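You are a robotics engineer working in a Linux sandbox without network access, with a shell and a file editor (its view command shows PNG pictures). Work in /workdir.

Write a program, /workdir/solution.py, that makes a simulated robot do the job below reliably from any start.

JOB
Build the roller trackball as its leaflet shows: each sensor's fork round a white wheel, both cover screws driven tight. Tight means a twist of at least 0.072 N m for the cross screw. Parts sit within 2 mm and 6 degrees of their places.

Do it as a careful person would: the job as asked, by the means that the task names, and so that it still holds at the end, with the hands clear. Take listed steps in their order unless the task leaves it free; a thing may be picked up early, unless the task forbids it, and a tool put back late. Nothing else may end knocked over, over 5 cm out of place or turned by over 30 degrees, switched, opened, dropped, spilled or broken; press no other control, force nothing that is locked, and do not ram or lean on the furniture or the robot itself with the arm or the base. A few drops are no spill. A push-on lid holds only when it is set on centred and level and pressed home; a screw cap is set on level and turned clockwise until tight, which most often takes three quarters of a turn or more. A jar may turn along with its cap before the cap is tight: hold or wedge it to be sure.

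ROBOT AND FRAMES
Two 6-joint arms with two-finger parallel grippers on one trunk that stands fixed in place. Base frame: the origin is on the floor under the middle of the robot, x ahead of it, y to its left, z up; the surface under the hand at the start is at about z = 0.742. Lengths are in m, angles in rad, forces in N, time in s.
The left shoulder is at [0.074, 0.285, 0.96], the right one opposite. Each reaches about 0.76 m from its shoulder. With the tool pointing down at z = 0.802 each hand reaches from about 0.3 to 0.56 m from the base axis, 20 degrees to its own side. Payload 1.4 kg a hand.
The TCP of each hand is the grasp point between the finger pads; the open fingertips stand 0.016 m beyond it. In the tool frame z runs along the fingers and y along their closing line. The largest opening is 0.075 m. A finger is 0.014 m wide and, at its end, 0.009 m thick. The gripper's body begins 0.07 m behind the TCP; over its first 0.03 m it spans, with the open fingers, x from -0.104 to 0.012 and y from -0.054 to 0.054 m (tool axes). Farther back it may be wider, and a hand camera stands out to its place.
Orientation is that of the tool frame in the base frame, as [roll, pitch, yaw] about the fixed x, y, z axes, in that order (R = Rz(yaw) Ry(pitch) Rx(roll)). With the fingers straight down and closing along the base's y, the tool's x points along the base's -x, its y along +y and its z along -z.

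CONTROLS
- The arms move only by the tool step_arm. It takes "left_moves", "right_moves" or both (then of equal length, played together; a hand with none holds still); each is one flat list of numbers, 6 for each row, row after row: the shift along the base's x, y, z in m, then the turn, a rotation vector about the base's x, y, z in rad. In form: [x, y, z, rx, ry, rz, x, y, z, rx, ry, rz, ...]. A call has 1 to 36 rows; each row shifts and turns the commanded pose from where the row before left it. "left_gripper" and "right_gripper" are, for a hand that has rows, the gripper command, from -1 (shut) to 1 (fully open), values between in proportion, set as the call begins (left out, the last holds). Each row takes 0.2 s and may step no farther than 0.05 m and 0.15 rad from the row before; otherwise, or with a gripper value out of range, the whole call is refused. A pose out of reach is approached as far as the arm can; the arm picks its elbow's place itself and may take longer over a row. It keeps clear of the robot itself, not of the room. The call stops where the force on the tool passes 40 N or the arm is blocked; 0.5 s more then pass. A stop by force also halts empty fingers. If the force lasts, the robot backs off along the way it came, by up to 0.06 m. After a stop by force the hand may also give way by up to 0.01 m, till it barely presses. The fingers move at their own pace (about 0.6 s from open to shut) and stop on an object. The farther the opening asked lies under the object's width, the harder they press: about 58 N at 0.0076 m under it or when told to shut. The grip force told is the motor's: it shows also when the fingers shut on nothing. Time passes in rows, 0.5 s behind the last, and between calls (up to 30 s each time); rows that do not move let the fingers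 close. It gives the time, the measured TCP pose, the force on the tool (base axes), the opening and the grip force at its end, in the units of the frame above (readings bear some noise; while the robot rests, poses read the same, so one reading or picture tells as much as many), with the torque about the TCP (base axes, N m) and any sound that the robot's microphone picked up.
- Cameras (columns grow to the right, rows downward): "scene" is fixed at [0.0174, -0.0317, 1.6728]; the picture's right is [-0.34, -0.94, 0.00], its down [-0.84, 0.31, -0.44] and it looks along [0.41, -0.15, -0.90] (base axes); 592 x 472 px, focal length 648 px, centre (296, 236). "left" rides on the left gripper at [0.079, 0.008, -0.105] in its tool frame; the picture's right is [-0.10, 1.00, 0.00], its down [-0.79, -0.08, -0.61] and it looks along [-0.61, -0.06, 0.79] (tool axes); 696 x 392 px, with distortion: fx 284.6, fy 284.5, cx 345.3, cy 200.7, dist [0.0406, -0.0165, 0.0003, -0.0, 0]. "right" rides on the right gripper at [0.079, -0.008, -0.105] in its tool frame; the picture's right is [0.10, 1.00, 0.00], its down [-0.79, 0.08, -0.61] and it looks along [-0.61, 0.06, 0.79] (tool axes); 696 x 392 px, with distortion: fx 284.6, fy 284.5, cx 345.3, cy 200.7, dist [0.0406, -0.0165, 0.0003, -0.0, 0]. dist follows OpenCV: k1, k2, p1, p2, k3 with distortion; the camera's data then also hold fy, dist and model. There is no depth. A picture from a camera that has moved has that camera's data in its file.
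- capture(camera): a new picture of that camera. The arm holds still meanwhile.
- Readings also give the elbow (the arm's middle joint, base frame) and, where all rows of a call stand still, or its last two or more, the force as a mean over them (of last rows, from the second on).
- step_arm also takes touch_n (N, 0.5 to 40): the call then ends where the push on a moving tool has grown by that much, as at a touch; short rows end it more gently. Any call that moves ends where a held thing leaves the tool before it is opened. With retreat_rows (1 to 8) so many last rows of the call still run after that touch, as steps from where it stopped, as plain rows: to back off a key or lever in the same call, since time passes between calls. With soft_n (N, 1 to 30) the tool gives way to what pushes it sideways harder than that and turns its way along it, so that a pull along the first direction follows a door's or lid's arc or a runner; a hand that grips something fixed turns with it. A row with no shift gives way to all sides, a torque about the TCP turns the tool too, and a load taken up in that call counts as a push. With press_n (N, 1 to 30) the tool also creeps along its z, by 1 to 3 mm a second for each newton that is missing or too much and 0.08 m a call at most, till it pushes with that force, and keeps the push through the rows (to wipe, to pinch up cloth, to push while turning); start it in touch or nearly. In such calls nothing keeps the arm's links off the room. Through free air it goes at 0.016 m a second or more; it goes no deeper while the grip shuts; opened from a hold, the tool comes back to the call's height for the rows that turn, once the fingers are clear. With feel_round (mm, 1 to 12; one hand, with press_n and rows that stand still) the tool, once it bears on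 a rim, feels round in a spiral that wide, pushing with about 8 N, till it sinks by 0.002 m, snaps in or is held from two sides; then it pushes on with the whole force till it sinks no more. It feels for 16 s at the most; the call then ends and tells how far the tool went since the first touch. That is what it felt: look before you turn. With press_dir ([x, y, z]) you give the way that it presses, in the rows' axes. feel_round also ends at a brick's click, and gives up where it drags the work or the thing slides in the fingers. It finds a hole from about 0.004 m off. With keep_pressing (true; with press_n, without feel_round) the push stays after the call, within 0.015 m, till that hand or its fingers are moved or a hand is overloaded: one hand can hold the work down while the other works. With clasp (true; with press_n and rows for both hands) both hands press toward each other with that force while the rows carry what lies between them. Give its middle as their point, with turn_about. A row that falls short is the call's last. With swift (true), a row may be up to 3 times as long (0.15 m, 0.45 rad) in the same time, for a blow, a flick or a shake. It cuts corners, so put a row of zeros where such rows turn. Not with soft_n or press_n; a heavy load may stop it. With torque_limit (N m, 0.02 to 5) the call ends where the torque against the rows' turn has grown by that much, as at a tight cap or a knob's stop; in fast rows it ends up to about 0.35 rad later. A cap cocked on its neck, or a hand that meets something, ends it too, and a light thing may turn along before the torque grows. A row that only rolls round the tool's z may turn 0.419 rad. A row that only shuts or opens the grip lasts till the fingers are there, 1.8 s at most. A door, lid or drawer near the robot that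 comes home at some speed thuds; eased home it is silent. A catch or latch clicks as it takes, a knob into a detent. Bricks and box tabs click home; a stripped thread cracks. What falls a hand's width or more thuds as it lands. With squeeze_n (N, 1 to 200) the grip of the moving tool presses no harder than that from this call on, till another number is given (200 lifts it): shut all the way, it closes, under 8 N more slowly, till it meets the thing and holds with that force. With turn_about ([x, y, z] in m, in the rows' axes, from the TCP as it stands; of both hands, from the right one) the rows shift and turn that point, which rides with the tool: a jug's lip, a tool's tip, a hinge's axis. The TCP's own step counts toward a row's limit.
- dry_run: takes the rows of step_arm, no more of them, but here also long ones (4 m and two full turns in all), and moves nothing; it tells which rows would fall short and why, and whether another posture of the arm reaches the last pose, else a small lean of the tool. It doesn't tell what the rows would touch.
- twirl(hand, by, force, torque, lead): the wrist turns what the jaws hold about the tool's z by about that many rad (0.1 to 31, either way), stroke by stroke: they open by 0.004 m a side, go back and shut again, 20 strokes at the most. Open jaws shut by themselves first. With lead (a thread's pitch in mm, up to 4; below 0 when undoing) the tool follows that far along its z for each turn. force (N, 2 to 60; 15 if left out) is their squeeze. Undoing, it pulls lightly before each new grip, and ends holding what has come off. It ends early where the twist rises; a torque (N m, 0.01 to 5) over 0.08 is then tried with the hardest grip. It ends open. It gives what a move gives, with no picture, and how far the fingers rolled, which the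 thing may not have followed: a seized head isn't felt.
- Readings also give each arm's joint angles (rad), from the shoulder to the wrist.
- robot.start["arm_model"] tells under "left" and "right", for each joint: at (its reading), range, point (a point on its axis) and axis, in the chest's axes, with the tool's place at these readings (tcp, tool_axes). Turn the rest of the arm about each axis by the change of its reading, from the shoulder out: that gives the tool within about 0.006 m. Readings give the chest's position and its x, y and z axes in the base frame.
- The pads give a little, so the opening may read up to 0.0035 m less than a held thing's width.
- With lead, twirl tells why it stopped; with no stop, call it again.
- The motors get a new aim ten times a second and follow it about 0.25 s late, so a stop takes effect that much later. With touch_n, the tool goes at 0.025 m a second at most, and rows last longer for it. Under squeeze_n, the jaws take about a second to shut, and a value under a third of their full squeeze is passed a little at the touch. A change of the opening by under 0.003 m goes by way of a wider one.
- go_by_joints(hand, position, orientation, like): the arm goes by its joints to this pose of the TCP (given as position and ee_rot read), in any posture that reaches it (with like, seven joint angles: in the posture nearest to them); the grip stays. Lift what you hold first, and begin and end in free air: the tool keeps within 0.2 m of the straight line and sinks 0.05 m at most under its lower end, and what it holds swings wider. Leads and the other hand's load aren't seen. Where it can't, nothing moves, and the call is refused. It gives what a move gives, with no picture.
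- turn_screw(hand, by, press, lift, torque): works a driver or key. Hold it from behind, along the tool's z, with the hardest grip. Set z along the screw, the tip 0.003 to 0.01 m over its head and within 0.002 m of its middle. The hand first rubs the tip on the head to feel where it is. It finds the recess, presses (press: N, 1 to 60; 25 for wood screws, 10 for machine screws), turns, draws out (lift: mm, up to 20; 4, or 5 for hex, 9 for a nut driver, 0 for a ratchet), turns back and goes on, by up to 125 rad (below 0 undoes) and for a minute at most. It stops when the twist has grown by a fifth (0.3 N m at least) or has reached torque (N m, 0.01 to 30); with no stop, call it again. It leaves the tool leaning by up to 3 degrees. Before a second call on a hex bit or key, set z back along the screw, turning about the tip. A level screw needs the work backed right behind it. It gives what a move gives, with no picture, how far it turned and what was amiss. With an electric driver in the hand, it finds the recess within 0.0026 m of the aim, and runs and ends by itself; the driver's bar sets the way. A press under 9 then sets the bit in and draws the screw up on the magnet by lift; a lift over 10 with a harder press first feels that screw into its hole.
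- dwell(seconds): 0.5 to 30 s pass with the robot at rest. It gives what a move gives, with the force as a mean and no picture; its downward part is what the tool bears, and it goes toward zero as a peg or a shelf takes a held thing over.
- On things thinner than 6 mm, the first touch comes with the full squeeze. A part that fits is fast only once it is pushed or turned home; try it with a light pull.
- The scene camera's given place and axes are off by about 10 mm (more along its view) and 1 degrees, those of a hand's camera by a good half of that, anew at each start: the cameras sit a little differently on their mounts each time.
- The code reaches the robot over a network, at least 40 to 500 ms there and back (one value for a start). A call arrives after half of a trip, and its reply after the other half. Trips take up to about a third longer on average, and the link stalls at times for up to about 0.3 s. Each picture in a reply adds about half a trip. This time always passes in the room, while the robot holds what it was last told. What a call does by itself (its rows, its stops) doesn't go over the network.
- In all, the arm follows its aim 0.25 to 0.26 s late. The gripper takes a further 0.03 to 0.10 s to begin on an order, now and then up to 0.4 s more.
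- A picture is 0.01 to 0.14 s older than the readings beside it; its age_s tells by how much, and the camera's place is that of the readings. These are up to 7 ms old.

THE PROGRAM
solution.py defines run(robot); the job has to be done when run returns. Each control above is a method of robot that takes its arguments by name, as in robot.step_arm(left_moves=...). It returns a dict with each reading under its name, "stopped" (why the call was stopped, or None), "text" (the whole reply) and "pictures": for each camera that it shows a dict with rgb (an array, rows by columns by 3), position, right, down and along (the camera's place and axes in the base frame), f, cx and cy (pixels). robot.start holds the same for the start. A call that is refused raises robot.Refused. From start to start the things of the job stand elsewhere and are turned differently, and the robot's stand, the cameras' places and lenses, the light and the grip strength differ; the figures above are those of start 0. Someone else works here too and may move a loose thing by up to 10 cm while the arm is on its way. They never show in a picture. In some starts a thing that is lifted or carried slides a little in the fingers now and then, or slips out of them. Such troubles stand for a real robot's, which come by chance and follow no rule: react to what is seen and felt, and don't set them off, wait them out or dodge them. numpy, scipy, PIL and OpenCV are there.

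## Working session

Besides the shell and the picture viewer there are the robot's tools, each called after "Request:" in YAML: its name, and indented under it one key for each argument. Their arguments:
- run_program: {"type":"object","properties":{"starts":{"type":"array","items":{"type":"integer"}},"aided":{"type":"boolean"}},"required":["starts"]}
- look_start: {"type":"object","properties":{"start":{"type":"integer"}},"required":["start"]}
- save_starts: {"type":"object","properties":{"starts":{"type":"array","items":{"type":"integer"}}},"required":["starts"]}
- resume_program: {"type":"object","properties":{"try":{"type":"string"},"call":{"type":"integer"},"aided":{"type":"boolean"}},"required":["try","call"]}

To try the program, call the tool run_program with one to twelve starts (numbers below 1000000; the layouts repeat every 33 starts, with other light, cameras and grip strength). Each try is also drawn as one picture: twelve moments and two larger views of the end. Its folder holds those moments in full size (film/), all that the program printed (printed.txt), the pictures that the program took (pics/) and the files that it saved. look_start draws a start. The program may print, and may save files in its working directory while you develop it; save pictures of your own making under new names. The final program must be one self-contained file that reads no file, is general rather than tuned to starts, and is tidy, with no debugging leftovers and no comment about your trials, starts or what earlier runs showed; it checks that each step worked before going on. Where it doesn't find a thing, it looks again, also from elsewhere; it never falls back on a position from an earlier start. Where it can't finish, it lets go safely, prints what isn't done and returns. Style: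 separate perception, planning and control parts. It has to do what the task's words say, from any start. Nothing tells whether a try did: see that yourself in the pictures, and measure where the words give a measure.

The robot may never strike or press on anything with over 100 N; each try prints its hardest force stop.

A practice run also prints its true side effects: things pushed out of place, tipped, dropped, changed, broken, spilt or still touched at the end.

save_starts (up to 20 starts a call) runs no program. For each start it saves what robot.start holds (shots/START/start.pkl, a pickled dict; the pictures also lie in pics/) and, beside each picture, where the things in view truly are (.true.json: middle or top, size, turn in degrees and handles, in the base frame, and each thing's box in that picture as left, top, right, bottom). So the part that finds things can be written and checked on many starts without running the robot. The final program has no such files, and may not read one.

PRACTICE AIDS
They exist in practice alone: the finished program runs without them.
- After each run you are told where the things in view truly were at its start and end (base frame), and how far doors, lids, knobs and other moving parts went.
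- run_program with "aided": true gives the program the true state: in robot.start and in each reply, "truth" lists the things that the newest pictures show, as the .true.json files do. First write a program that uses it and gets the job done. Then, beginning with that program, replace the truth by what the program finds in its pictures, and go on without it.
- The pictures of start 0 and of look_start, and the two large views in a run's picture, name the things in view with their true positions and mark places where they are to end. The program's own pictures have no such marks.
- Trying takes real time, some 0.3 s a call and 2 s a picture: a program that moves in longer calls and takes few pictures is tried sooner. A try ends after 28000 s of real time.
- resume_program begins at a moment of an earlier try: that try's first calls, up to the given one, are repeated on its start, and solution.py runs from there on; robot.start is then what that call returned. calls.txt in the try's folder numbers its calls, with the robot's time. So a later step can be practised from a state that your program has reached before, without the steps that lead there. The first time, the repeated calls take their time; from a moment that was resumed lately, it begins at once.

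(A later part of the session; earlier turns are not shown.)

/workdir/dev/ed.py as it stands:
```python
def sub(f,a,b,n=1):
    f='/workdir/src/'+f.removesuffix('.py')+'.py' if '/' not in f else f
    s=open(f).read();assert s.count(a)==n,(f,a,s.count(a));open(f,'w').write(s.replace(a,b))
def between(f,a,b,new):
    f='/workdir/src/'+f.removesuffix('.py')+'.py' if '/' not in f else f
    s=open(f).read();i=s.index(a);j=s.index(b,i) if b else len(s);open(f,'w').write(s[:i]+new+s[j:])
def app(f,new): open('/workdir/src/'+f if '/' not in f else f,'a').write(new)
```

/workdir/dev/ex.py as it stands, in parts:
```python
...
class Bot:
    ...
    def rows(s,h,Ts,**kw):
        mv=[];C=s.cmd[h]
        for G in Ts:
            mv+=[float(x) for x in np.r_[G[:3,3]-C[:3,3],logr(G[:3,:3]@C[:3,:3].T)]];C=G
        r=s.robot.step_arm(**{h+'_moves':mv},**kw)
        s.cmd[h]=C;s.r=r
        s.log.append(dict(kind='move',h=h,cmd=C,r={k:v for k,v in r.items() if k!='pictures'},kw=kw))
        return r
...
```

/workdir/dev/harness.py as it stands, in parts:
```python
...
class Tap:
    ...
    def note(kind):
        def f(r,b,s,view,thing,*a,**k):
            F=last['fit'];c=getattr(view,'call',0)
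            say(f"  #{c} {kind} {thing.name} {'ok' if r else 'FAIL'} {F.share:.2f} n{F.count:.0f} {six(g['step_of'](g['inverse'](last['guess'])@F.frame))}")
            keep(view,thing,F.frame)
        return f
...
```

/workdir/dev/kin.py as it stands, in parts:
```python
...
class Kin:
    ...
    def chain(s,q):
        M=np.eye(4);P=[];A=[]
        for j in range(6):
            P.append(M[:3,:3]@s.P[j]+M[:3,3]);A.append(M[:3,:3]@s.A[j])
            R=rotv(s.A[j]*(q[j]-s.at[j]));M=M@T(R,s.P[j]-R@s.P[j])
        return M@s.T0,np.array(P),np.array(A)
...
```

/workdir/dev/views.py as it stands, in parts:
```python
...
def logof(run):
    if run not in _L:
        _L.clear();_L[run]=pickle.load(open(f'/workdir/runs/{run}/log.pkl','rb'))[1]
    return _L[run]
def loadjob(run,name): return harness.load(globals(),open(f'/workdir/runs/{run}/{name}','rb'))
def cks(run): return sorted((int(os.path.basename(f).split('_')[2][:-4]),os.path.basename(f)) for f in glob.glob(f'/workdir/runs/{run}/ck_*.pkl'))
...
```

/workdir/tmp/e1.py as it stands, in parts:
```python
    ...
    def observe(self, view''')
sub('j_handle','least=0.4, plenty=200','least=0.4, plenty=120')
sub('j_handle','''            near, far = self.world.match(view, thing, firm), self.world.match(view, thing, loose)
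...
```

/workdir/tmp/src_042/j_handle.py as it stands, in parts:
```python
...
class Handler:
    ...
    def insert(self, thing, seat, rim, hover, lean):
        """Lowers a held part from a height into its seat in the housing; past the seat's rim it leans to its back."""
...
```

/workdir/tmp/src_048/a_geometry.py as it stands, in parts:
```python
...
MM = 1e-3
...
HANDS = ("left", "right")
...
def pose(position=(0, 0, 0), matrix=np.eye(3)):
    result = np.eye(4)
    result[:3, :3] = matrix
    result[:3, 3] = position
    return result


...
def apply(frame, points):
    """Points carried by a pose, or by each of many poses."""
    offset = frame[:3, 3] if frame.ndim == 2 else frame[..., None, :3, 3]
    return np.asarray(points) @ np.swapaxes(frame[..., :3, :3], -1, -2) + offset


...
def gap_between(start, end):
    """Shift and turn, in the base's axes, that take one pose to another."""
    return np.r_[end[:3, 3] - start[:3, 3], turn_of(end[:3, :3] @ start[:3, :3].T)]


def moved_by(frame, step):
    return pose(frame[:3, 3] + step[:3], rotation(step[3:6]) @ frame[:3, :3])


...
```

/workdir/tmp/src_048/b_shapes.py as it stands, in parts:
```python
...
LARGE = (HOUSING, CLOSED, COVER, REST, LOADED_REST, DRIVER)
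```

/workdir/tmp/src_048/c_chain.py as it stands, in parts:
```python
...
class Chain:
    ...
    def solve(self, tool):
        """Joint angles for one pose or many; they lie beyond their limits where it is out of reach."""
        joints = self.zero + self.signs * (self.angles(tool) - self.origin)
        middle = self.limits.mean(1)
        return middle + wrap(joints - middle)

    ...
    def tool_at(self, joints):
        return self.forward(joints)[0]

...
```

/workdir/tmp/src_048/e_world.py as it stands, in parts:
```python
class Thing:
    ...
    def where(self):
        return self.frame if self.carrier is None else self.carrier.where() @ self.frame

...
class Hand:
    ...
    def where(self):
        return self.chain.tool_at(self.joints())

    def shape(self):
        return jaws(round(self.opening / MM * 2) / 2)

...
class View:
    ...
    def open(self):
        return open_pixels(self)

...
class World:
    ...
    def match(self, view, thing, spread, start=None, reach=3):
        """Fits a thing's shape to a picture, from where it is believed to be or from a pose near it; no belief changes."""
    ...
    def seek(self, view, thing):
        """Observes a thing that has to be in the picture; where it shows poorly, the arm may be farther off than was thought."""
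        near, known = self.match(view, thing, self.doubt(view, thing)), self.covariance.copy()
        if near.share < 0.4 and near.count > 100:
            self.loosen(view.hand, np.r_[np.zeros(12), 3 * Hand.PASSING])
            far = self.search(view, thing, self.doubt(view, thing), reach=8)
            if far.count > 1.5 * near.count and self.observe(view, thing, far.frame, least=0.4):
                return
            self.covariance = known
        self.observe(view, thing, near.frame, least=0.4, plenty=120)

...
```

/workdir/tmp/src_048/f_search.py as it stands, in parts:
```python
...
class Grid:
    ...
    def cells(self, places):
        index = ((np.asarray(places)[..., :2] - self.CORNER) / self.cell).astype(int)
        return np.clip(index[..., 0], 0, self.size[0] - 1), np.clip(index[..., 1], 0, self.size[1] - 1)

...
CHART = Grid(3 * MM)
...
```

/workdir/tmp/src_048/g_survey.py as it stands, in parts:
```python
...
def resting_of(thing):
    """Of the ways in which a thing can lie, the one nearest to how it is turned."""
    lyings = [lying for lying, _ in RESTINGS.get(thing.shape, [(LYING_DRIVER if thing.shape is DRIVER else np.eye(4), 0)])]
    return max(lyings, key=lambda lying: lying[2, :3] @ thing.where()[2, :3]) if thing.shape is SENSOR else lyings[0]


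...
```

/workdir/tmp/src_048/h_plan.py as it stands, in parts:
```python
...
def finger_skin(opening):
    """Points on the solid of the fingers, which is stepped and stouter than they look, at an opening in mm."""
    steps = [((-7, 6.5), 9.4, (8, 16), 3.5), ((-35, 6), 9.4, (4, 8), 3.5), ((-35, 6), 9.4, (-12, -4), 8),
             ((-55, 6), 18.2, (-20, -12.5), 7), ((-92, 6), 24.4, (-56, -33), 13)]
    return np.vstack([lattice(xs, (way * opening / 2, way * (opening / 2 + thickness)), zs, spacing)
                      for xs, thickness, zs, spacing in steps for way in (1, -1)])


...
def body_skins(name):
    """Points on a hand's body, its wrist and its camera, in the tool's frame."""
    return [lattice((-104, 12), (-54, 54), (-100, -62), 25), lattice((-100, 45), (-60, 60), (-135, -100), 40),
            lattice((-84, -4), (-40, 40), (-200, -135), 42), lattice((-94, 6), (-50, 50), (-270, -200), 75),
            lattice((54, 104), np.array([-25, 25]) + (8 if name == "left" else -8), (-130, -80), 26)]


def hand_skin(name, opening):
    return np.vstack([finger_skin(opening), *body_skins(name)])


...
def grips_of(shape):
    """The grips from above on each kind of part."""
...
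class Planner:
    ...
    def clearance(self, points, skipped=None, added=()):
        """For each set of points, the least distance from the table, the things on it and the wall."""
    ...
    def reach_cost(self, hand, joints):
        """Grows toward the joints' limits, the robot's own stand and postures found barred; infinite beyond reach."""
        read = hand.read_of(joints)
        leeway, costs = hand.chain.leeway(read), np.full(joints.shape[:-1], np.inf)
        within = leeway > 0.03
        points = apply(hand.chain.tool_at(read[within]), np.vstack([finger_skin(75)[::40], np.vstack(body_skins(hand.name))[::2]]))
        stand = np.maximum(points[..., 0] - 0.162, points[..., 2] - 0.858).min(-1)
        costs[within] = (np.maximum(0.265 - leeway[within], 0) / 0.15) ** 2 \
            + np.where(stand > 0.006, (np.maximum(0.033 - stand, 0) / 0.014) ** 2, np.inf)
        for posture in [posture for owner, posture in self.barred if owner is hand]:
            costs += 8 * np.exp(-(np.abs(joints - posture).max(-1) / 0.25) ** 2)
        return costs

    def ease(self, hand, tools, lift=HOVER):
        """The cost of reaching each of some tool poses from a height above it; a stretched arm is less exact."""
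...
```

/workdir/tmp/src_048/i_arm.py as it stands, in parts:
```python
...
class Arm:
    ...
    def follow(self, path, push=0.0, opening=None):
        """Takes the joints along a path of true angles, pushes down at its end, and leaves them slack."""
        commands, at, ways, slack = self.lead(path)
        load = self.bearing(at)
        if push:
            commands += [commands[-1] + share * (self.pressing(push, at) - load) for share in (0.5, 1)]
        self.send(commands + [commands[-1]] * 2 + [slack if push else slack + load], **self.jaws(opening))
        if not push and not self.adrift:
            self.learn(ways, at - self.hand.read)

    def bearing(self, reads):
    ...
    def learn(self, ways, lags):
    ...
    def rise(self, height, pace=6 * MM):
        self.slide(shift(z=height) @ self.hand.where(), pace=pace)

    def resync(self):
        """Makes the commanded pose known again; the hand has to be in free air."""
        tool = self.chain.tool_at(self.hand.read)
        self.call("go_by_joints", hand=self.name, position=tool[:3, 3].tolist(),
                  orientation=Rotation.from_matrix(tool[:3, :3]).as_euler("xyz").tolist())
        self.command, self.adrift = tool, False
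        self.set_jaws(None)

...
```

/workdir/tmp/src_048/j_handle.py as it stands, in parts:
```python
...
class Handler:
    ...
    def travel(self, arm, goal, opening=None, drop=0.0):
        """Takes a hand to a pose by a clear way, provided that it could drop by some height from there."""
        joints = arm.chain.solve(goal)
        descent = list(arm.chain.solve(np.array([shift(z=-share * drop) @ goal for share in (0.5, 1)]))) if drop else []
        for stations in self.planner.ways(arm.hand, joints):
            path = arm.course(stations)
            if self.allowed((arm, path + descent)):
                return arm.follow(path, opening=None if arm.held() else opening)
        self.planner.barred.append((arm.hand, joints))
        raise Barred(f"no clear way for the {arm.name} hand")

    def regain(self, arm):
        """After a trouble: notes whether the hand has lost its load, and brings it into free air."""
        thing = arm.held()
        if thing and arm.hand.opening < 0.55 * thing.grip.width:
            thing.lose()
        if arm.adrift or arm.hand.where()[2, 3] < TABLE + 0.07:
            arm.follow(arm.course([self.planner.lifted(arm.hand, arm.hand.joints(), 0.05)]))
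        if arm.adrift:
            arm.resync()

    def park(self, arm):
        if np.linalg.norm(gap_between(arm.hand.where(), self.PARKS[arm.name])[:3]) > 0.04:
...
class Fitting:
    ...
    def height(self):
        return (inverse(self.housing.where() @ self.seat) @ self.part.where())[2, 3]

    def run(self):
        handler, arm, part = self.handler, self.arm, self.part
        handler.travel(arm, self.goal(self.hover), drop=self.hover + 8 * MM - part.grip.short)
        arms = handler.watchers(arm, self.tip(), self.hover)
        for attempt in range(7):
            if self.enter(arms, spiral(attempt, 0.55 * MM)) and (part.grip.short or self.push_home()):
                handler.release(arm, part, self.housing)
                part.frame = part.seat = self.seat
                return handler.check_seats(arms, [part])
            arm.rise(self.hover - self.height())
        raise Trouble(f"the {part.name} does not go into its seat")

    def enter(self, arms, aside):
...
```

View /workdir/tmp/v.png

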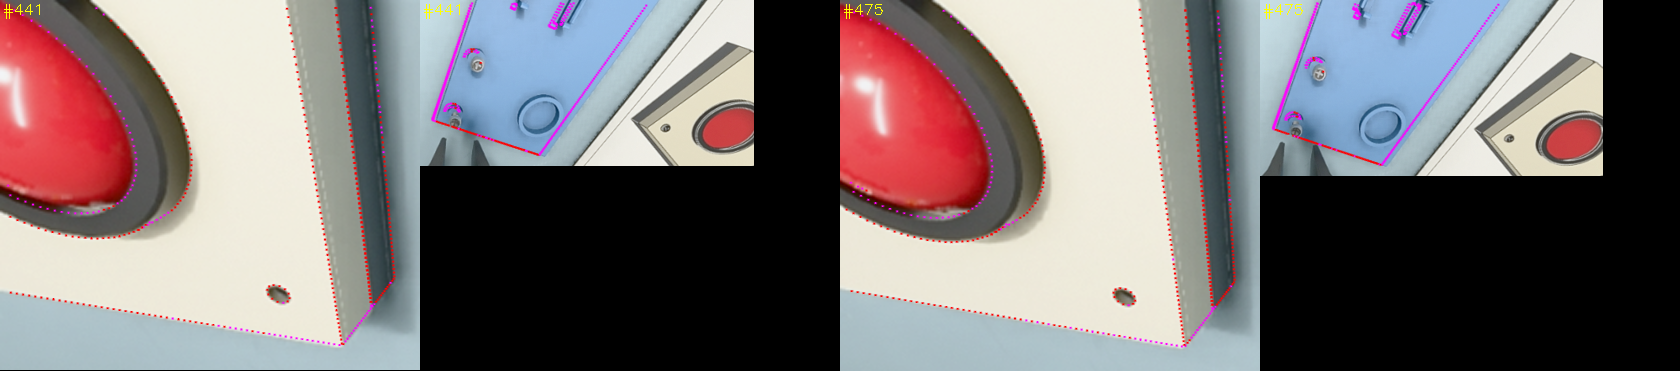

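```bash
cd /workdir; python - <<'E'
import sys;sys.path.insert(0,'/workdir/dev')
from views import *
np.set_printoptions(precision=3,suppress=True,linewidth=200)
run='048_start203';L=logof(run);job=loadjob(run,cks(run)[6][1]);print(cks(run))
h=job.world.hands['left'];arm=job.arms['left']
print('read',h.read,'cmd',h.chain.solve(arm.command),'\nlimits',h.chain.limits.T, h.where()[:3,3])
for c,n,k,r in L:
    if c in(352,356): print(c,n,r['text'][:600]);rows=np.array(k['left_moves']).reshape(-1,6);T=arm.command
    if c==352:
        for row in rows[:4]: T=moved_by(T,row);print(h.chain.solve(T))
last=[r for c,n,k,r in L if c<352 and 'left_position' in r][-1];print(last['left_joint angles'])
E
awk '/^== 5/{p=1} /^== 6/{p=0} p' runs/048_start203/trace.txt | grep -E " l move|DRY" | cut -c1-150; awk '/^== 2/{p=1} /^== 3/{p=0} p' runs/048_start203/trace.txt | grep -E "push|held enc|SIDE|take|!!|release|seats" | cut -c1-140 | head -48
```

```text
[(0, 'ck_0_0.pkl'), (42, 'ck_1_42.pkl'), (42, 'ck_2_42.pkl'), (230, 'ck_3_230.pkl'), (258, 'ck_4_258.pkl'), (320, 'ck_5_320.pkl'), (351, 'ck_6_351.pkl')]
read [ 0.609  1.145  0.401  1.536  1.553 -0.511] cmd [ 0.596  1.016  0.702  1.313  1.518 -0.505] 
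limits [[-2.547 -1.5    0.476 -1.5    0.071 -2.023]
 [ 2.983  2.023  3.018  1.5    3.071  2.023]] [0.463 0.049 0.889]
352 dry_run left hand would fall short: row 1 (row 1: joint 4 at its end (1 is at the shoulder); short by 0.022 m and 0.052 rad; another posture of the arm reaches the last pose)
[ 0.585  1.091  0.477  1.5    1.549 -0.492]
[ 0.563  1.068  0.477  1.5    1.549 -0.486]
[ 0.526  1.029  0.513  1.493  1.565 -0.476]
[ 0.475  0.978  0.578  1.483  1.566 -0.463]
356 dry_run left hand would fall short: row 1, 2, 3, 4, 5, 6, 7, 8, 14, 15, 16, 17, 18, 19 (row 1: joint 4 at its end (1 is at the shoulder); short by 0.019 m and 0.052 rad; another posture of the arm reaches the last pose)
[0.609, 1.138, 0.0, 0.415, 1.529, 1.553, -0.51]
  #322 l move20 err [1.0 1.3 23.3 -0.2 2.9 -0.5] at [ 251.   421.3 1003.3]
  #336 l move20 err [-2.5 2.7 8.8 3.3 1.7 -1.0] at [463.2  51.8 882.1]
  take encoder roller 2 left tool z [0.34, 0.01, -0.94] x [-0.94, -0.04, -0.34]
  #55 held encoder roller 2 0.58 n113 | 0.65 n120 -> [-0.7 -0.0 -0.3 0.1 0.2 0.2]
  #60 held encoder roller 2 0.63 n117 | 0.64 n118 -> [0.0 -0.0 0.1 0.0 0.3 0.0]
  #61 SIDE encoder roller 2 ok in tool [-0.5 -0.0 0.6 -0.0 -0.2 -0.0] vs housing [0.6 0.0 -0.4 -0.0 -0.3 0.0]
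  #63 held encoder roller 2 0.72 n123 | 0.73 n124
  #64 SIDE encoder roller 2 ok in tool [-0.1 0.0 0.1 -0.0 -0.1 -0.0] vs housing [0.2 0.0 -0.1 0.0 -0.1 0.0]
  #67 l move10 push err [-0.1 -0.3 0.6 -0.1 -0.0 -0.0] at [301.1 -66.9 771.9]
  #68 l move2 push err [-0.5 -0.4 1.1 0.0 -0.0 -0.1] at [300.6 -67.3 771.9]
  release encoder roller 2 at [-24.7 -0.2 17.9 -0.3 0.1 -90.3]
  seats encoder roller 2: 0.79 n175 | 0.77 n172 | 0.70 n156 | 0.72 n158
  take encoder roller 1 left tool z [0.34, 0.01, -0.94] x [-0.94, -0.04, -0.34]
  #83 held encoder roller 1 0.52 n95 | 0.61 n109 -> [-0.0 -0.0 -0.2 0.1 -0.2 0.2]
  #88 held encoder roller 1 0.70 n119 | 0.69 n117 -> [0.3 -0.0 1.6 0.1 4.2 0.5]
  #89 SIDE encoder roller 1 ok in tool [-0.8 -0.1 1.2 0.1 0.0 0.1] vs housing [1.2 -0.1 -0.8 -0.1 0.0 -0.1]
  #91 held encoder roller 1 0.81 n125 | 0.73 n114
  #92 SIDE encoder roller 1 ok in tool [-0.0 -0.0 0.1 -0.1 0.1 -0.1] vs housing [0.1 0.0 -0.1 0.0 0.1 0.1]
  #103 l move10 push err [0.4 -0.2 3.6 -0.3 -0.1 0.0] at [311.9 -44.  776.7]
  #105 held encoder roller 1 0.69 n109 | 0.72 n115 -> [0.2 0.1 -0.4 0.0 -0.4 0.2]
  #106 SIDE encoder roller 1 ok in tool [0.1 0.0 -0.1 -0.0 0.2 -0.1] vs housing [-0.1 0.0 0.0 -0.0 0.2 0.1]
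  #108 held encoder roller 1 0.83 n127 | 0.75 n121
  #109 SIDE encoder roller 1 ok in tool [-0.1 0.0 0.1 -0.1 0.1 -0.1] vs housing [0.1 0.0 -0.1 0.0 0.1 0.2]
  #125 l move10 push err [-1.1 0.9 3.7 0.1 0.4 -0.0] at [310.4 -42.8 776.6]
  #127 held encoder roller 1 0.75 n122 | 0.76 n126 -> [0.1 0.0 -0.2 0.1 -0.2 0.2]
  #128 SIDE encoder roller 1 ok in tool [-0.1 -0.0 0.1 0.1 0.1 0.0] vs housing [0.1 -0.0 -0.2 -0.0 0.1 -0.1]
  #130 held encoder roller 1 0.81 n122 | 0.78 n120
  #131 SIDE encoder roller 1 ok in tool [-0.1 -0.0 0.2 -0.1 0.1 -0.1] vs housing [0.2 -0.0 -0.1 0.1 0.1 0.1]
  #136 l move10 push err [-3.5 3.3 9.0 0.7 1.2 0.0] at [303.5 -35.9 781.9]
  #138 held encoder roller 1 0.77 n129 | 0.75 n124 -> [-0.2 0.1 0.0 0.1 -0.1 0.2]
  #139 SIDE encoder roller 1 ok in tool [0.5 0.0 -0.6 0.1 0.3 0.0] vs housing [-0.8 -0.1 0.3 -0.0 0.3 -0.1]
  #141 held encoder roller 1 0.74 n119 | 0.72 n118
  #142 SIDE encoder roller 1 ok in tool [-0.2 -0.0 0.4 -0.0 -0.0 0.1] vs housing [0.5 -0.1 -0.4 0.1 -0.0 -0.0]
  #150 l move10 push err [-1.3 -0.6 13.2 -0.1 0.6 -0.0] at [297.4 -32.1 786.3]
  #152 held encoder roller 1 0.75 n122 | 0.73 n118 -> [0.0 0.1 -0.1 0.0 -0.1 0.2]
  #153 SIDE encoder roller 1 ok in tool [0.4 0.0 -0.6 -0.0 0.2 -0.0] vs housing [-0.7 0.0 0.3 0.0 0.2 0.0]
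  #155 held encoder roller 1 0.73 n121 | 0.78 n132
  #156 SIDE encoder roller 1 ok in tool [-0.3 -0.0 0.5 -0.1 -0.1 -0.1] vs housing [0.6 -0.0 -0.4 0.0 -0.1 0.1]
  #164 l move10 push err [-2.5 1.4 13.7 0.2 0.9 0.0] at [295.6 -33.1 786.5]
  #166 held encoder roller 1 0.75 n121 | 0.74 n120 -> [-0.0 0.0 -0.1 0.0 -0.1 0.1]
  #167 SIDE encoder roller 1 ok in tool [0.4 0.0 -0.5 -0.0 0.3 0.0] vs housing [-0.6 -0.0 0.3 0.0 0.3 -0.0]
  #169 held encoder roller 1 0.75 n123 | 0.74 n124
  #170 SIDE encoder roller 1 ok in tool [-0.3 -0.0 0.4 -0.0 -0.0 0.1] vs housing [0.6 -0.0 -0.3 0.0 -0.0 -0.0]
  #178 l move10 push err [-1.7 -0.8 15.9 -0.2 0.7 -0.2] at [298.5 -32.5 788.6]
  #180 held encoder roller 1 0.55 n89 | 0.75 n119 -> [-0.1 0.0 0.2 -0.0 0.8 -0.1]
  #181 SIDE encoder roller 1 ok in tool [0.6 -0.1 -0.3 0.3 2.0 0.5] vs housing [-0.7 -0.2 -0.1 -0.1 2.0 -0.6]
  #183 held encoder roller 1 0.70 n120 | 0.70 n119
  #184 SIDE encoder roller 1 ok in tool [-0.3 -0.0 0.4 -0.0 0.0 0.0] vs housing [0.6 -0.0 -0.3 0.0 0.1 -0.0]
  #192 l move10 push err [-2.1 -1.6 24.3 0.6 1.5 0.1] at [292.8 -31.8 796.9]
!! #193 fit the encoder rollers: the encoder roller 1 does not go into its seat
```

```bash
cd /workdir; cat > tmp/t113.py <<'E'
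import sys;sys.path.insert(0,'/workdir/dev')
from views import *
np.set_printoptions(precision=3,suppress=True,linewidth=200)
run,name,lo,hi=sys.argv[1],sys.argv[2],int(sys.argv[3]),int(sys.argv[4]);L=logof(run);c0,f=[x for x in cks(run) if x[0]<=lo][-1];job=loadjob(run,f)
h=job.world.hands[name];T=job.arms[name].command
for c,n,k,r in L:
    if c<=c0 or c>hi or n!='step_arm' or name+'_moves' not in k: continue
    Q=[]
    for row in np.array(k[name+'_moves']).reshape(-1,6): T=moved_by(T,row);Q.append(h.chain.solve(T))
    h.note(r);Q=np.array(Q)
    if c>=lo: print(c,len(Q),'read',h.read,'cmd-read',((Q[-1]-h.read)*1e3).round().astype(int),'maxJ4 %.3f minJ3 %.3f'%(Q[:,3].max(),Q[:,2].min()),[x for x in r if not x.startswith(('left_','right_','chest')) and x not in('text','pictures','stopped','time')])
E
python tmp/t113.py 048_start203 left 84 137
```

```text
85 18 read [0.982 0.693 1.593 0.738 1.893 1.209] cmd-read [-1 -8 -7  3  4  2] maxJ4 0.850 minJ3 1.153 ["left joints allow a turn about the tool's z of"]
90 9 read [1.007 0.711 1.632 0.66  1.948 1.246] cmd-read [  8   0   3 -13  20  11] maxJ4 0.710 minJ3 1.614 ["left joints allow a turn about the tool's z of"]
93 4 read [1.003 0.711 1.631 0.659 1.923 1.246] cmd-read [ 5 -5 -2 -5 17  4] maxJ4 0.654 minJ3 1.629 ["left joints allow a turn about the tool's z of"]
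94 4 read [1.002 0.712 1.63  0.66  1.923 1.235] cmd-read [ 3 -5 -2 -7  9 11] maxJ4 0.653 minJ3 1.628 ["left joints allow a turn about the tool's z of"]
95 4 read [1.001 0.711 1.631 0.658 1.922 1.235] cmd-read [ 2 -4 -4 -5  7 10] maxJ4 0.653 minJ3 1.627 ["left joints allow a turn about the tool's z of"]
96 4 read [1.001 0.709 1.633 0.658 1.921 1.251] cmd-read [ 2 -3 -5 -3  8  9] maxJ4 0.655 minJ3 1.628 ["left joints allow a turn about the tool's z of"]
97 4 read [1.001 0.711 1.631 0.658 1.922 1.235] cmd-read [  1  -7  -1 -10   3   5] maxJ4 0.648 minJ3 1.630 ["left joints allow a turn about the tool's z of"]
98 4 read [1.    0.711 1.629 0.66  1.921 1.253] cmd-read [ 3 -5 -2 -7  8  6] maxJ4 0.653 minJ3 1.628 ["left joints allow a turn about the tool's z of"]
99 4 read [1.    0.71  1.63  0.659 1.92  1.236] cmd-read [ 2 -4 -4 -7  5  6] maxJ4 0.651 minJ3 1.627 ["left joints allow a turn about the tool's z of"]
100 4 read [0.999 0.711 1.629 0.66  1.92  1.242] cmd-read [ 2 -5 -2 -7  5 15] maxJ4 0.653 minJ3 1.627 ["left joints allow a turn about the tool's z of"]
101 4 read [1.    0.71  1.63  0.659 1.919 1.244] cmd-read [ 1 -4 -4 -5  5 11] maxJ4 0.654 minJ3 1.626 ["left joints allow a turn about the tool's z of"]
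102 4 read [0.999 0.71  1.629 0.659 1.918 1.25 ] cmd-read [ 2 -5 -2 -6  8  7] maxJ4 0.653 minJ3 1.627 ["left joints allow a turn about the tool's z of"]
103 15 read [0.998 0.725 1.634 0.652 1.916 1.25 ] cmd-read [ 3  5 -4 -9  5  4] maxJ4 0.654 minJ3 1.626 ["left joints allow a turn about the tool's z of"]
104 9 read [0.997 0.672 1.597 0.745 1.916 1.249] cmd-read [  3  -2   3 -16   4   5] maxJ4 0.748 minJ3 1.582 ["left joints allow a turn about the tool's z of"]
107 10 read [1.007 0.712 1.627 0.663 1.945 1.255] cmd-read [ 10   0  13 -26  22   3] maxJ4 0.713 minJ3 1.617 ["left joints allow a turn about the tool's z of"]
110 4 read [1.004 0.711 1.63  0.664 1.919 1.254] cmd-read [ 7 -2 -3 -9 24  6] maxJ4 0.655 minJ3 1.627 ["left joints allow a turn about the tool's z of"]
111 4 read [1.003 0.71  1.629 0.665 1.918 1.235] cmd-read [  5  -3   1 -16  17  10] maxJ4 0.649 minJ3 1.630 ["left joints allow a turn about the tool's z of"]
112 4 read [1.003 0.711 1.627 0.663 1.918 1.235] cmd-read [  4  -4   2 -13  15  10] maxJ4 0.650 minJ3 1.629 ["left joints allow a turn about the tool's z of"]
113 4 read [1.002 0.711 1.628 0.667 1.917 1.251] cmd-read [  5  -3   0 -13  17  10] maxJ4 0.655 minJ3 1.628 ["left joints allow a turn about the tool's z of"]
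114 4 read [1.002 0.711 1.626 0.668 1.918 1.232] cmd-read [  4  -4   2 -17  13  13] maxJ4 0.651 minJ3 1.628 ["left joints allow a turn about the tool's z of"]
115 4 read [1.002 0.711 1.625 0.668 1.918 1.237] cmd-read [  5  -3   1 -15  14   8] maxJ4 0.653 minJ3 1.626 ["left joints allow a turn about the tool's z of"]
116 4 read [1.002 0.711 1.625 0.667 1.918 1.238] cmd-read [  4  -4   1 -13  13   6] maxJ4 0.653 minJ3 1.626 ["left joints allow a turn about the tool's z of"]
117 4 read [1.001 0.712 1.623 0.67  1.917 1.239] cmd-read [  4  -4   2 -16  13   4] maxJ4 0.654 minJ3 1.625 ["left joints allow a turn about the tool's z of"]
118 4 read [1.001 0.71  1.625 0.667 1.918 1.238] cmd-read [  4  -2  -1 -11  11   5] maxJ4 0.656 minJ3 1.623 ["left joints allow a turn about the tool's z of"]
119 4 read [1.001 0.711 1.624 0.668 1.918 1.238] cmd-read [  4  -3   1 -14  11   4] maxJ4 0.654 minJ3 1.625 ["left joints allow a turn about the tool's z of"]
120 4 read [1.    0.71  1.625 0.665 1.917 1.236] cmd-read [  5  -2  -1 -11  12   5] maxJ4 0.655 minJ3 1.624 ["left joints allow a turn about the tool's z of"]
121 4 read [1.    0.71  1.623 0.667 1.917 1.237] cmd-read [  4  -4   2 -13  10   3] maxJ4 0.653 minJ3 1.626 ["left joints allow a turn about the tool's z of"]
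122 4 read [1.    0.71  1.623 0.668 1.916 1.245] cmd-read [ 5 -3  2 -9 12 12] maxJ4 0.659 minJ3 1.624 ["left joints allow a turn about the tool's z of"]
123 4 read [1.    0.71  1.622 0.67  1.918 1.252] cmd-read [  4  -3   1 -10   9   6] maxJ4 0.660 minJ3 1.623 ["left joints allow a turn about the tool's z of"]
124 4 read [1.    0.71  1.622 0.663 1.918 1.23 ] cmd-read [ 5 -3  0 -6  9 13] maxJ4 0.658 minJ3 1.622 ["left joints allow a turn about the tool's z of"]
125 15 read [0.998 0.73  1.624 0.667 1.913 1.229] cmd-read [  5   5   2 -22   9   5] maxJ4 0.656 minJ3 1.622 ["left joints allow a turn about the tool's z of"]
126 9 read [0.997 0.679 1.581 0.769 1.905 1.228] cmd-read [  5  -3  13 -27  12   5] maxJ4 0.763 minJ3 1.575 ["left joints allow a turn about the tool's z of"]
129 10 read [1.007 0.705 1.619 0.691 1.94  1.246] cmd-read [ 11  14  14 -49  29  15] maxJ4 0.732 minJ3 1.605 ["left joints allow a turn about the tool's z of"]
132 9 read [1.005 0.705 1.62  0.726 1.927 1.244] cmd-read [  6  16   4 -43  17   6] maxJ4 0.683 minJ3 1.623 ["left joints allow a turn about the tool's z of"]
133 4 read [1.005 0.705 1.635 0.683 1.927 1.245] cmd-read [  4   1  22 -63  13   3] maxJ4 0.620 minJ3 1.656 ["left joints allow a turn about the tool's z of"]
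134 4 read [1.004 0.703 1.647 0.666 1.927 1.243] cmd-read [  5   3  13 -50  13   5] maxJ4 0.616 minJ3 1.659 ["left joints allow a turn about the tool's z of"]
135 4 read [1.005 0.703 1.658 0.65  1.928 1.244] cmd-read [  3   1  12 -46  11   3] maxJ4 0.604 minJ3 1.669 ["left joints allow a turn about the tool's z of"]
136 15 read [1.004 0.704 1.648 0.691 1.917 1.244] cmd-read [  6  18  17 -60  15   5] maxJ4 0.642 minJ3 1.662 ["left joints allow a turn about the tool's z of"]
137 8 read [1.003 0.651 1.571 0.841 1.908 1.241] cmd-read [  5  13  56 -92  13   7] maxJ4 0.771 minJ3 1.607 ["left joints allow a turn about the tool's z of"]
```

```bash
cd /workdir; python - <<'E'
import sys;sys.path.insert(0,'/workdir/dev')
from views import *
np.set_printoptions(precision=3,suppress=True,linewidth=200)
L=logof('048_start203')
for c,n,k,r in L:
    if c in(85,90,103,129,136,137,192,195): print(c,r['time'],r['left_force'],r['left_moment'],r['left_elbow'],r['right_position'],r['right_elbow'],r['right_force'])
print([r for c,n,k,r in L if c==136][0]['text'][:900])
E
python tmp/t113.py 048_start203 left 192 232 | cut -c1-100 | head -12; python tmp/t113.py 048_start203 left 321 350 | cut -c1-100; python tmp/t113.py 048_start203 left 43 82 | cut -c1-100 | awk 'NR%4==1'
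```

```text
85 208.8 [-0.4, -1.1, -0.2] [-0.01, 0.03, 0.03] [0.1651, 0.1431, 1.1621] [0.2515, -0.3399, 0.9779] [0.0558, -0.2988, 1.2236] [-0.6, -0.7, 0.0]
90 220.3 [0.7, 0.6, -1.4] [0.02, 0.0, 0.02] [0.1604, 0.1373, 1.1595] [0.3791, -0.1905, 0.8209] [0.2447, -0.2645, 1.1648] [-1.4, -1.4, -0.2]
103 242.9 [-1.2, 1.3, 1.4] [-0.03, 0.02, -0.01] [0.1656, 0.1357, 1.1591] [0.3796, -0.1899, 0.8214] [0.2447, -0.2645, 1.1648] [-0.2, 0.4, 0.2]
129 291.9 [-0.3, 1.5, -0.5] [-0.03, 0.02, -0.01] [0.1603, 0.1394, 1.1626] [0.3807, -0.1897, 0.8219] [0.2447, -0.2645, 1.1648] [0.2, -0.4, 0.5]
136 305.7 [-0.8, 0.7, -1.1] [-0.04, -0.06, 0.03] [0.1603, 0.1394, 1.1626] [0.3808, -0.1896, 0.822] [0.2447, -0.2645, 1.1648] [0.7, 0.0, 0.7]
137 308.1 [0.2, -0.4, -0.5] [0.01, 0.0, 0.01] [0.1562, 0.1466, 1.1696] [0.3808, -0.1896, 0.822] [0.2447, -0.2645, 1.1648] [-0.6, -0.1, 0.4]
192 431.4 [-1.2, 3.2, -0.2] [-0.01, 0.0, -0.01] [0.1766, 0.1049, 1.1219] [0.3809, -0.1889, 0.8226] [0.2447, -0.2645, 1.1648] [-0.4, 0.2, 0.0]
195 439.5 [0.0, -0.6, 0.4] [0.03, -0.01, 0.01] [0.1827, 0.1051, 1.1245] [0.2531, -0.3408, 0.9799] [0.0549, -0.2989, 1.2233] [-0.2, 0.3, 0.2]
time: 305.7
left_position: [0.2986, -0.0425, 0.7867]
left_ee_rot: [3.126, 0.359, -2.887]
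left_force: [-0.8, 0.7, -1.1]
left_moment: [-0.04, -0.06, 0.03]
left_width: 0.0103
left_finger_force: 53.8
left_joint angles: [1.004, 0.703, 0.0, 1.649, 0.689, 1.916, 1.243]
left_elbow: [0.1603, 0.1394, 1.1626]
right_position: [0.3808, -0.1896, 0.822]
right_ee_rot: [2.688, 0.073, -2.463]
right_force: [0.7, 0.0, 0.7]
right_moment: [-0.02, -0.03, 0.0]
right_width: 0.0751
right_finger_force: 0.1
right_joint angles: [0.187, 0.688, 0.0, 1.604, 1.014, 1.14, -0.545]
right_elbow: [0.2447, -0.2645, 1.1648]
left joints allow a turn about the tool's z of: [3.491, -0.698]
chest position: [-0.0002, 0.0002, 0.9601]
chest axes: [[1.0, 0.0, 0.0], [0.0, 1.0, 0.0], [0.0, 0.0, 1.0]]
192 15 read [1.019 0.908 1.24  1.188 1.914 1.281] cmd-read [   4   18   73 -115   20    6] maxJ4 1.0
193 6 read [1.017 0.902 1.117 1.344 1.897 1.28 ] cmd-read [   5   -2  118 -145   21    5] maxJ4 1.22
197 18 read [0.836 0.775 1.409 0.621 1.952 0.737] cmd-read [   8    3   88 -156   15    5] maxJ4 1.3
199 12 read [0.843 0.824 1.452 0.525 1.954 0.747] cmd-read [   1   14   74 -152   13   -6] maxJ4 0.5
200 22 read [0.84  0.841 1.461 0.509 1.958 0.735] cmd-read [   3    8   67 -150   10    5] maxJ4 0.4
201 2 read [0.838 0.839 1.461 0.506 1.957 0.732] cmd-read [   5   10   67 -147   11    7] maxJ4 0.35
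202 12 read [0.835 0.777 1.294 0.772 1.954 0.73 ] cmd-read [   5    2  131 -172    6    4] maxJ4 0.6
205 25 read [-0.493  0.002  1.727  1.435  1.592 -0.216] cmd-read [ -18  -23  122 -138  -22    1] max
219 19 read [0.292 0.601 1.811 0.926 1.09  0.109] cmd-read [  -9   16   60 -136  -10   23] maxJ4 1.3
232 18 read [-0.494  0.004  1.746  1.438  1.597 -0.214] cmd-read [ -19  -23  108 -137  -28   -2] max
322 34 read [-0.498  0.027  1.71   1.434  1.584 -0.213] cmd-read [ -17  -45  137 -138  -26   -5] max
336 23 read [ 0.609  1.143  0.426  1.524  1.553 -0.511] cmd-read [ -14 -127  276 -211  -35    6] max
46 29 read [0.552 1.035 0.947 0.834 1.754 0.49 ] cmd-read [-4 -6 -2  0  1  4] maxJ4 1.458 minJ3 0.76
52 4 read [0.548 1.074 1.01  0.743 1.738 0.497] cmd-read [-2 -7 -1  2  0 -1] maxJ4 0.762 minJ3 1.009
62 9 read [ 0.998  0.697  1.696  0.384  1.471 -0.294] cmd-read [-2 -7 -4  1 -1 -2] maxJ4 0.439 minJ3
68 7 read [ 0.999  0.71   1.699  0.376  1.462 -0.3  ] cmd-read [-4 -4 -2 -4  2  0] maxJ4 0.373 minJ3
78 13 read [0.461 0.947 1.258 0.603 1.722 0.409] cmd-read [  0   0 -11   5   4   2] maxJ4 0.685 minJ
```

```bash
cd /workdir; cat > tmp/t114.py <<'E'
import sys,re,glob,numpy as np
for f in sorted(glob.glob('/workdir/runs/04[678]_*/trace.txt')):
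    out=[];step=0;allv=[]
    for l in open(f):
        if l.startswith('=='): step=l.split()[1]
        m=re.match(r'  #(\d+) (\w) move(\d+) err \[(.*?)\] at \[(.*)\]',l)
        if m and int(m[3])>=10:
            e=np.array(m[4].split(),float);p=np.array(m[5].split(),float)
            if p[2]>840 and step!='0':
                allv.append(np.linalg.norm(e[:3]))
                if np.linalg.norm(e[:3])>5.5 or np.linalg.norm(e[3:])>1.6: out.append(f"s{step}#{m[1]}{m[2]}:{np.linalg.norm(e[:3]):.0f}/{np.linalg.norm(e[3:]):.1f}")
    print(f.split('/')[3][4:],'med %.1f'%np.median(allv),len(out),' '.join(out[:9]))
E
python tmp/t114.py | cut -c1-190
```

```text
start145 med 1.3 0 
start146 med 1.4 0 
start147 med 1.0 0 
start150 med 1.1 1 s6#277l:6/1.5
start152 med 1.4 0 
start155 med 1.4 3 s2#165l:8/1.9 s2#358l:6/1.5 s2#513l:7/1.5
start158 med 1.1 0 
start159 med 0.9 0 
start160 med 1.1 0 
start162 med 1.5 2 s8#515l:6/1.1 s8#654l:6/0.9
start163 med 0.9 0 
start164 med 1.2 0 
start165 med 1.5 0 
start166 med 1.5 0 
start167 med 0.9 0 
start168 med 1.4 0 
start169 med 0.9 0 
start170 med 1.4 0 
start171 med 1.5 0 
start172 med 1.5 0 
start173 med 1.0 0 
start175 med 1.8 0 
start177 med 1.4 0 
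start184 med 1.4 0 
start202 med 1.1 0 
start203 med 20.6 8 s2#205l:25/2.9 s3#232l:22/3.4 s3#246l:19/3.8 s4#260l:27/2.2 s4#291l:27/2.3 s4#306l:28/3.1 s5#322l:23/2.9 s5#336l:10/3.8
start206 med 1.3 0 
start207 med 1.1 0 
start209 med 0.9 0 
start214 med 1.3 0 
start215 med 1.0 0 
start219 med 1.2 0 
start220 med 1.0 0 
start222 med 1.0 0 
start223 med 1.1 0 
start227 med 1.4 0 
```

```bash
cd /workdir; cat > tmp/t115.py <<'E'
import sys;sys.path.insert(0,'/workdir/dev')
from views import *
np.set_printoptions(precision=3,suppress=True,linewidth=200)
for d in sorted(glob.glob('/workdir/runs/04[678]_*'))[int(sys.argv[1])::2]:
    run=d.split('/')[-1];L=logof(run);job=loadjob(run,cks(run)[0][1]);out=[]
    for name in HANDS:
        h=job.world.hands[name];T=job.arms[name].command;skin=np.vstack([finger_skin(75)[::40],np.vstack(body_skins(name))[::2]]);ep=[];last=-9
        for c,n,k,r in L:
            if n=='go_by_joints' and k['hand']==name: T=pose(k['position'],Rotation.from_euler('xyz',k['orientation']).as_matrix())
            if n!='step_arm' or name+'_moves' not in k: continue
            for row in np.array(k[name+'_moves']).reshape(-1,6): T=moved_by(T,row)
            h.note(r);R=h.chain.tool_at(h.read)
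            if r['stopped'] or any('out of reach' in x for x in r): T=R
            P=apply(R,skin);s=np.maximum(P[:,0]-0.162,P[:,2]-0.858);g=gap_between(R,T)
            if s.min()<0.02:
                if c-last>12: ep.append([c,c,1,None,[]])
                ep[-1][1]=last=c;ep[-1][4].append(np.linalg.norm(g[:3]))
                if s.min()<ep[-1][2]: ep[-1][2]=s.min();ep[-1][3]=P[s.argmin()]
        for a,b,s,p,g in ep:
            if len(g)>2: out.append(f"{name[0]}#{a}-{b} stand {s/MM:.0f} at {(p/MM).round().astype(int)} gap {np.median(g[:3])/MM:.0f}>{np.median(g[-3:])/MM:.0f}")
    if out: print(run[4:],' | '.join(out[:4]))
E
(python tmp/t115.py 0 > tmp/o1.txt 2>&1 & python tmp/t115.py 1 > tmp/o2.txt 2>&1; wait); cat tmp/o1.txt tmp/o2.txt | cut -c1-230
```

```text
start152 r#105-118 stand 10 at [ 172 -142  858] gap 2>1
start160 l#405-408 stand 13 at [175  80 859] gap 2>2
start163 l#90-98 stand 18 at [180 -30 862] gap 4>3
start169 r#181-187 stand 19 at [ 181 -211  858] gap 1>1
start177 r#141-148 stand 18 at [ 180 -185  850] gap 3>2 | r#261-265 stand 13 at [ 175 -240  870] gap 1>1
start202 r#171-178 stand 18 at [ 180 -211  859] gap 1>2
start220 l#119-126 stand 17 at [ 179 -103  865] gap 4>3 | l#348-351 stand 16 at [178 130 866] gap 2>2 | l#917-919 stand 15 at [177 131 868] gap 2>2
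start223 l#85-93 stand 17 at [179 -73 864] gap 4>3
start166 r#46-49 stand 18 at [180 -69 795] gap 2>2
start170 l#86-99 stand 5 at [167 -78 862] gap 4>3
start203 l#85-192 stand 2 at [164 -45 840] gap 4>19 | r#225-227 stand 19 at [181 -98 857] gap 3>3 | r#339-348 stand 14 at [ 176 -126  851] gap 8>6
start214 l#376-397 stand 10 at [172 103 860] gap 4>3 | l#910-912 stand 14 at [176 102 859] gap 4>4 | r#193-199 stand 13 at [ 166 -164  871] gap 1>2
start222 l#387-392 stand 12 at [165  90 870] gap 2>2 | l#945-947 stand 6 at [155  92 864] gap 3>3 | r#207-229 stand 15 at [177 -19 845] gap 1>3
```

```bash
cd /workdir; python - <<'E'
import sys;sys.path.insert(0,'dev')
from ed import *
sub('e_world','''        if near.share < 0.4 and near.count > 100:''','''        if near.share < 0.4 and thing.shape in LARGE:''')
sub('e_world','''if far.count > 1.5 * near.count and self''','''if far.count > max(1.5 * near.count, 250) and self''')
sub('h_plan','''np.where(stand > 0.006, (np.maximum(0.033 - stand, 0) / 0.014) ** 2, np.inf)''','''np.where(stand > 0.006, (np.maximum(0.033 - stand, 0) / 0.014) ** 2 + (np.maximum(0.015 - stand, 0) / 0.003) ** 2, np.inf)''')
sub('i_arm','''        if not push and not self.adrift:
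            self.learn(ways, at - self.hand.read)
''','''        # To keep clear of itself, the robot may shift the commanded pose without a word.
        self.adrift |= not push and np.linalg.norm(gap_between(*self.chain.tool_at(np.array([at, self.hand.read])))[:3]) > 6.5 * MM
        if not push and not self.adrift:
            self.learn(ways, at - self.hand.read)
''')
sub('i_arm','''        """Makes the commanded pose known again; the hand has to be in free air."""
''','''        """Makes the commanded pose known again if it is in doubt; the hand has to be in free air."""
        if not self.adrift:
            return
''')
sub('j_handle','''        if arm.adrift:
            arm.resync()
''','''        arm.resync()
''')
sub('j_handle','''        joints = arm.chain.solve(goal)
        descent =''','''        arm.resync()
        joints = arm.chain.solve(goal)
        descent =''')
sub('j_handle','''            arm.rise(self.hover - self.height())
''','''            arm.rise(self.hover - self.height())
            arm.resync()
''')
E
cat > tmp/t116.py <<'E'
import sys;sys.path.insert(0,'/workdir/dev')
from views import *
np.set_printoptions(precision=3,suppress=True,linewidth=200)
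job=loadjob(sys.argv[1],'stuck.pkl');t=job.things[sys.argv[2]];P=job.planner
print(t.where(),apply(t.where(),t.shape.corners).mean(0),'low',apply(t.where(),t.shape.corners)[:,2].min(),'wall',job.survey.wall,resting_of(t)[2,:3])
h=job.world.hands['right'];G=grips_of(t.shape);tools=t.where()@np.array([g.frame for g in G]);E=P.ease(h,tools)
for i in np.argsort(E)[:14]:
    g=G[i];cloud=np.vstack([finger_skin(round(g.width/MM)),hand_skin(h.name,round(g.opening/MM))]);pts=apply(tools[i],cloud)
    c=P.clearance(pts[:,None],t);k=c.argmin()
    print(f'{E[i]:.1f} play {g.play} w{g.width/MM:.0f} z',tools[i][:3,2],'room %.1f'%(c[k]/MM),pts[k],'h %.3f m %.3f'%(job.survey.heights[CHART.cells(pts[k])],job.survey.margins[CHART.cells(pts[k])]))
E
python tmp/t116.py 048_start223 "sensor 2"; grep -n "RESTINGS" src/b_shapes.py src/f_search.py; grep -n -A12 "^def sensor\|^SENSOR = " src/b_shapes.py | head -30
```

```text
[[-0.973  0.157  0.17   0.522]
 [ 0.204  0.227  0.952 -0.421]
 [ 0.111  0.961 -0.253  0.758]
 [ 0.     0.     0.     1.   ]] [ 0.525 -0.407  0.751] low 0.74248928801183 wall -0.5375000000000001 [0. 1. 0.]
0.7 play 0.002 w28 z [ 0.268 -0.292 -0.918] room -3.8 [ 0.526 -0.383  0.738] h 0.000 m 0.011
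1.3 play 0.002 w16 z [-0.119 -0.024 -0.993] room -10.8 [ 0.503 -0.401  0.749] h 0.018 m 0.000
1.3 play 0.002 w16 z [-0.071  0.197 -0.978] room -15.8 [ 0.509 -0.377  0.762] h 0.036 m 0.000
1.4 play 0.002 w16 z [-0.142 -0.143 -0.979] room -31.6 [ 0.509 -0.372  0.75 ] h 0.040 m 0.000
1.7 play 0.002 w16 z [-0.172 -0.309 -0.935] room -13.4 [ 0.502 -0.403  0.747] h 0.018 m 0.000
5.0 play 0.002 w16 z [-0.215 -0.608 -0.764] room -13.1 [ 0.502 -0.404  0.747] h 0.018 m 0.000
inf play 0.0 w10 z [ 0.001 -0.973  0.23 ] room -104.2 [ 0.525 -0.135  0.638] h 0.000 m 0.230
inf play 0.0 w10 z [ 0.339 -0.927  0.164] room -86.2 [ 0.429 -0.145  0.656] h 0.000 m 0.226
inf play 0.0 w16 z [-0.226 -0.938 -0.261] room -68.3 [ 0.559 -0.285  0.674] h 0.000 m 0.095
inf play 0.0 w16 z [-0.226 -0.938 -0.261] room -68.4 [ 0.558 -0.288  0.674] h 0.000 m 0.093
inf play 0.0 w16 z [-0.214 -0.973 -0.091] room -87.6 [ 0.554 -0.3    0.654] h 0.000 m 0.080
inf play 0.0 w10 z [-0.17  -0.952  0.253] room -110.2 [ 0.573 -0.143  0.632] h 0.000 m 0.231
inf play 0.0 w10 z [-0.337 -0.902  0.269] room -114.5 [ 0.62  -0.158  0.628] h 0.000 m 0.236
inf play 0.0 w10 z [-0.493 -0.825  0.276] room -115.5 [ 0.621 -0.154  0.627] h 0.000 m 0.238
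src/b_shapes.py:135:RESTINGS = {shape: [(resting(shape, turn(x * DEG, y * DEG)), yaws) for x, y, yaws in turns] for shape, turns in {
103:SENSOR = Shape([box((-7.8, 7.8), (-4.7, 2.75), (0, 27.1), "black"), box((-7.8, 7.8), (2.75, 4.7), (0, 27.6), "green"),
104-                box((-7, 7), (-4.7, 2.75), (27.1, 27.8), "green"), box((2.4, 6.2), (-11, -4.7), (8, 16.5), "black"),
105-                box((-6.2, -2.4), (-11, -4.7), (8, 16.5), "black")], 1, 0.8)
106-SCREW = Shape([rod([(-4, 4.4), (-0.8, 4.4), (0, 3.9)], "zinc"), rod([(-20, 2.5), (-4, 2.5)], "zinc")], 0.8, 0.7)
107-DRIVER = Shape(driver_pieces(), 2)
108-
109-
110-def spot(x, y, z, yaw=0.0):
111-    """A level pose from millimetres and degrees."""
112-    return flat(x * MM, y * MM, yaw * DEG, z * MM)
113-
114-
115-# Where the parts wait on the blue rest, and where they belong in the housing.
```

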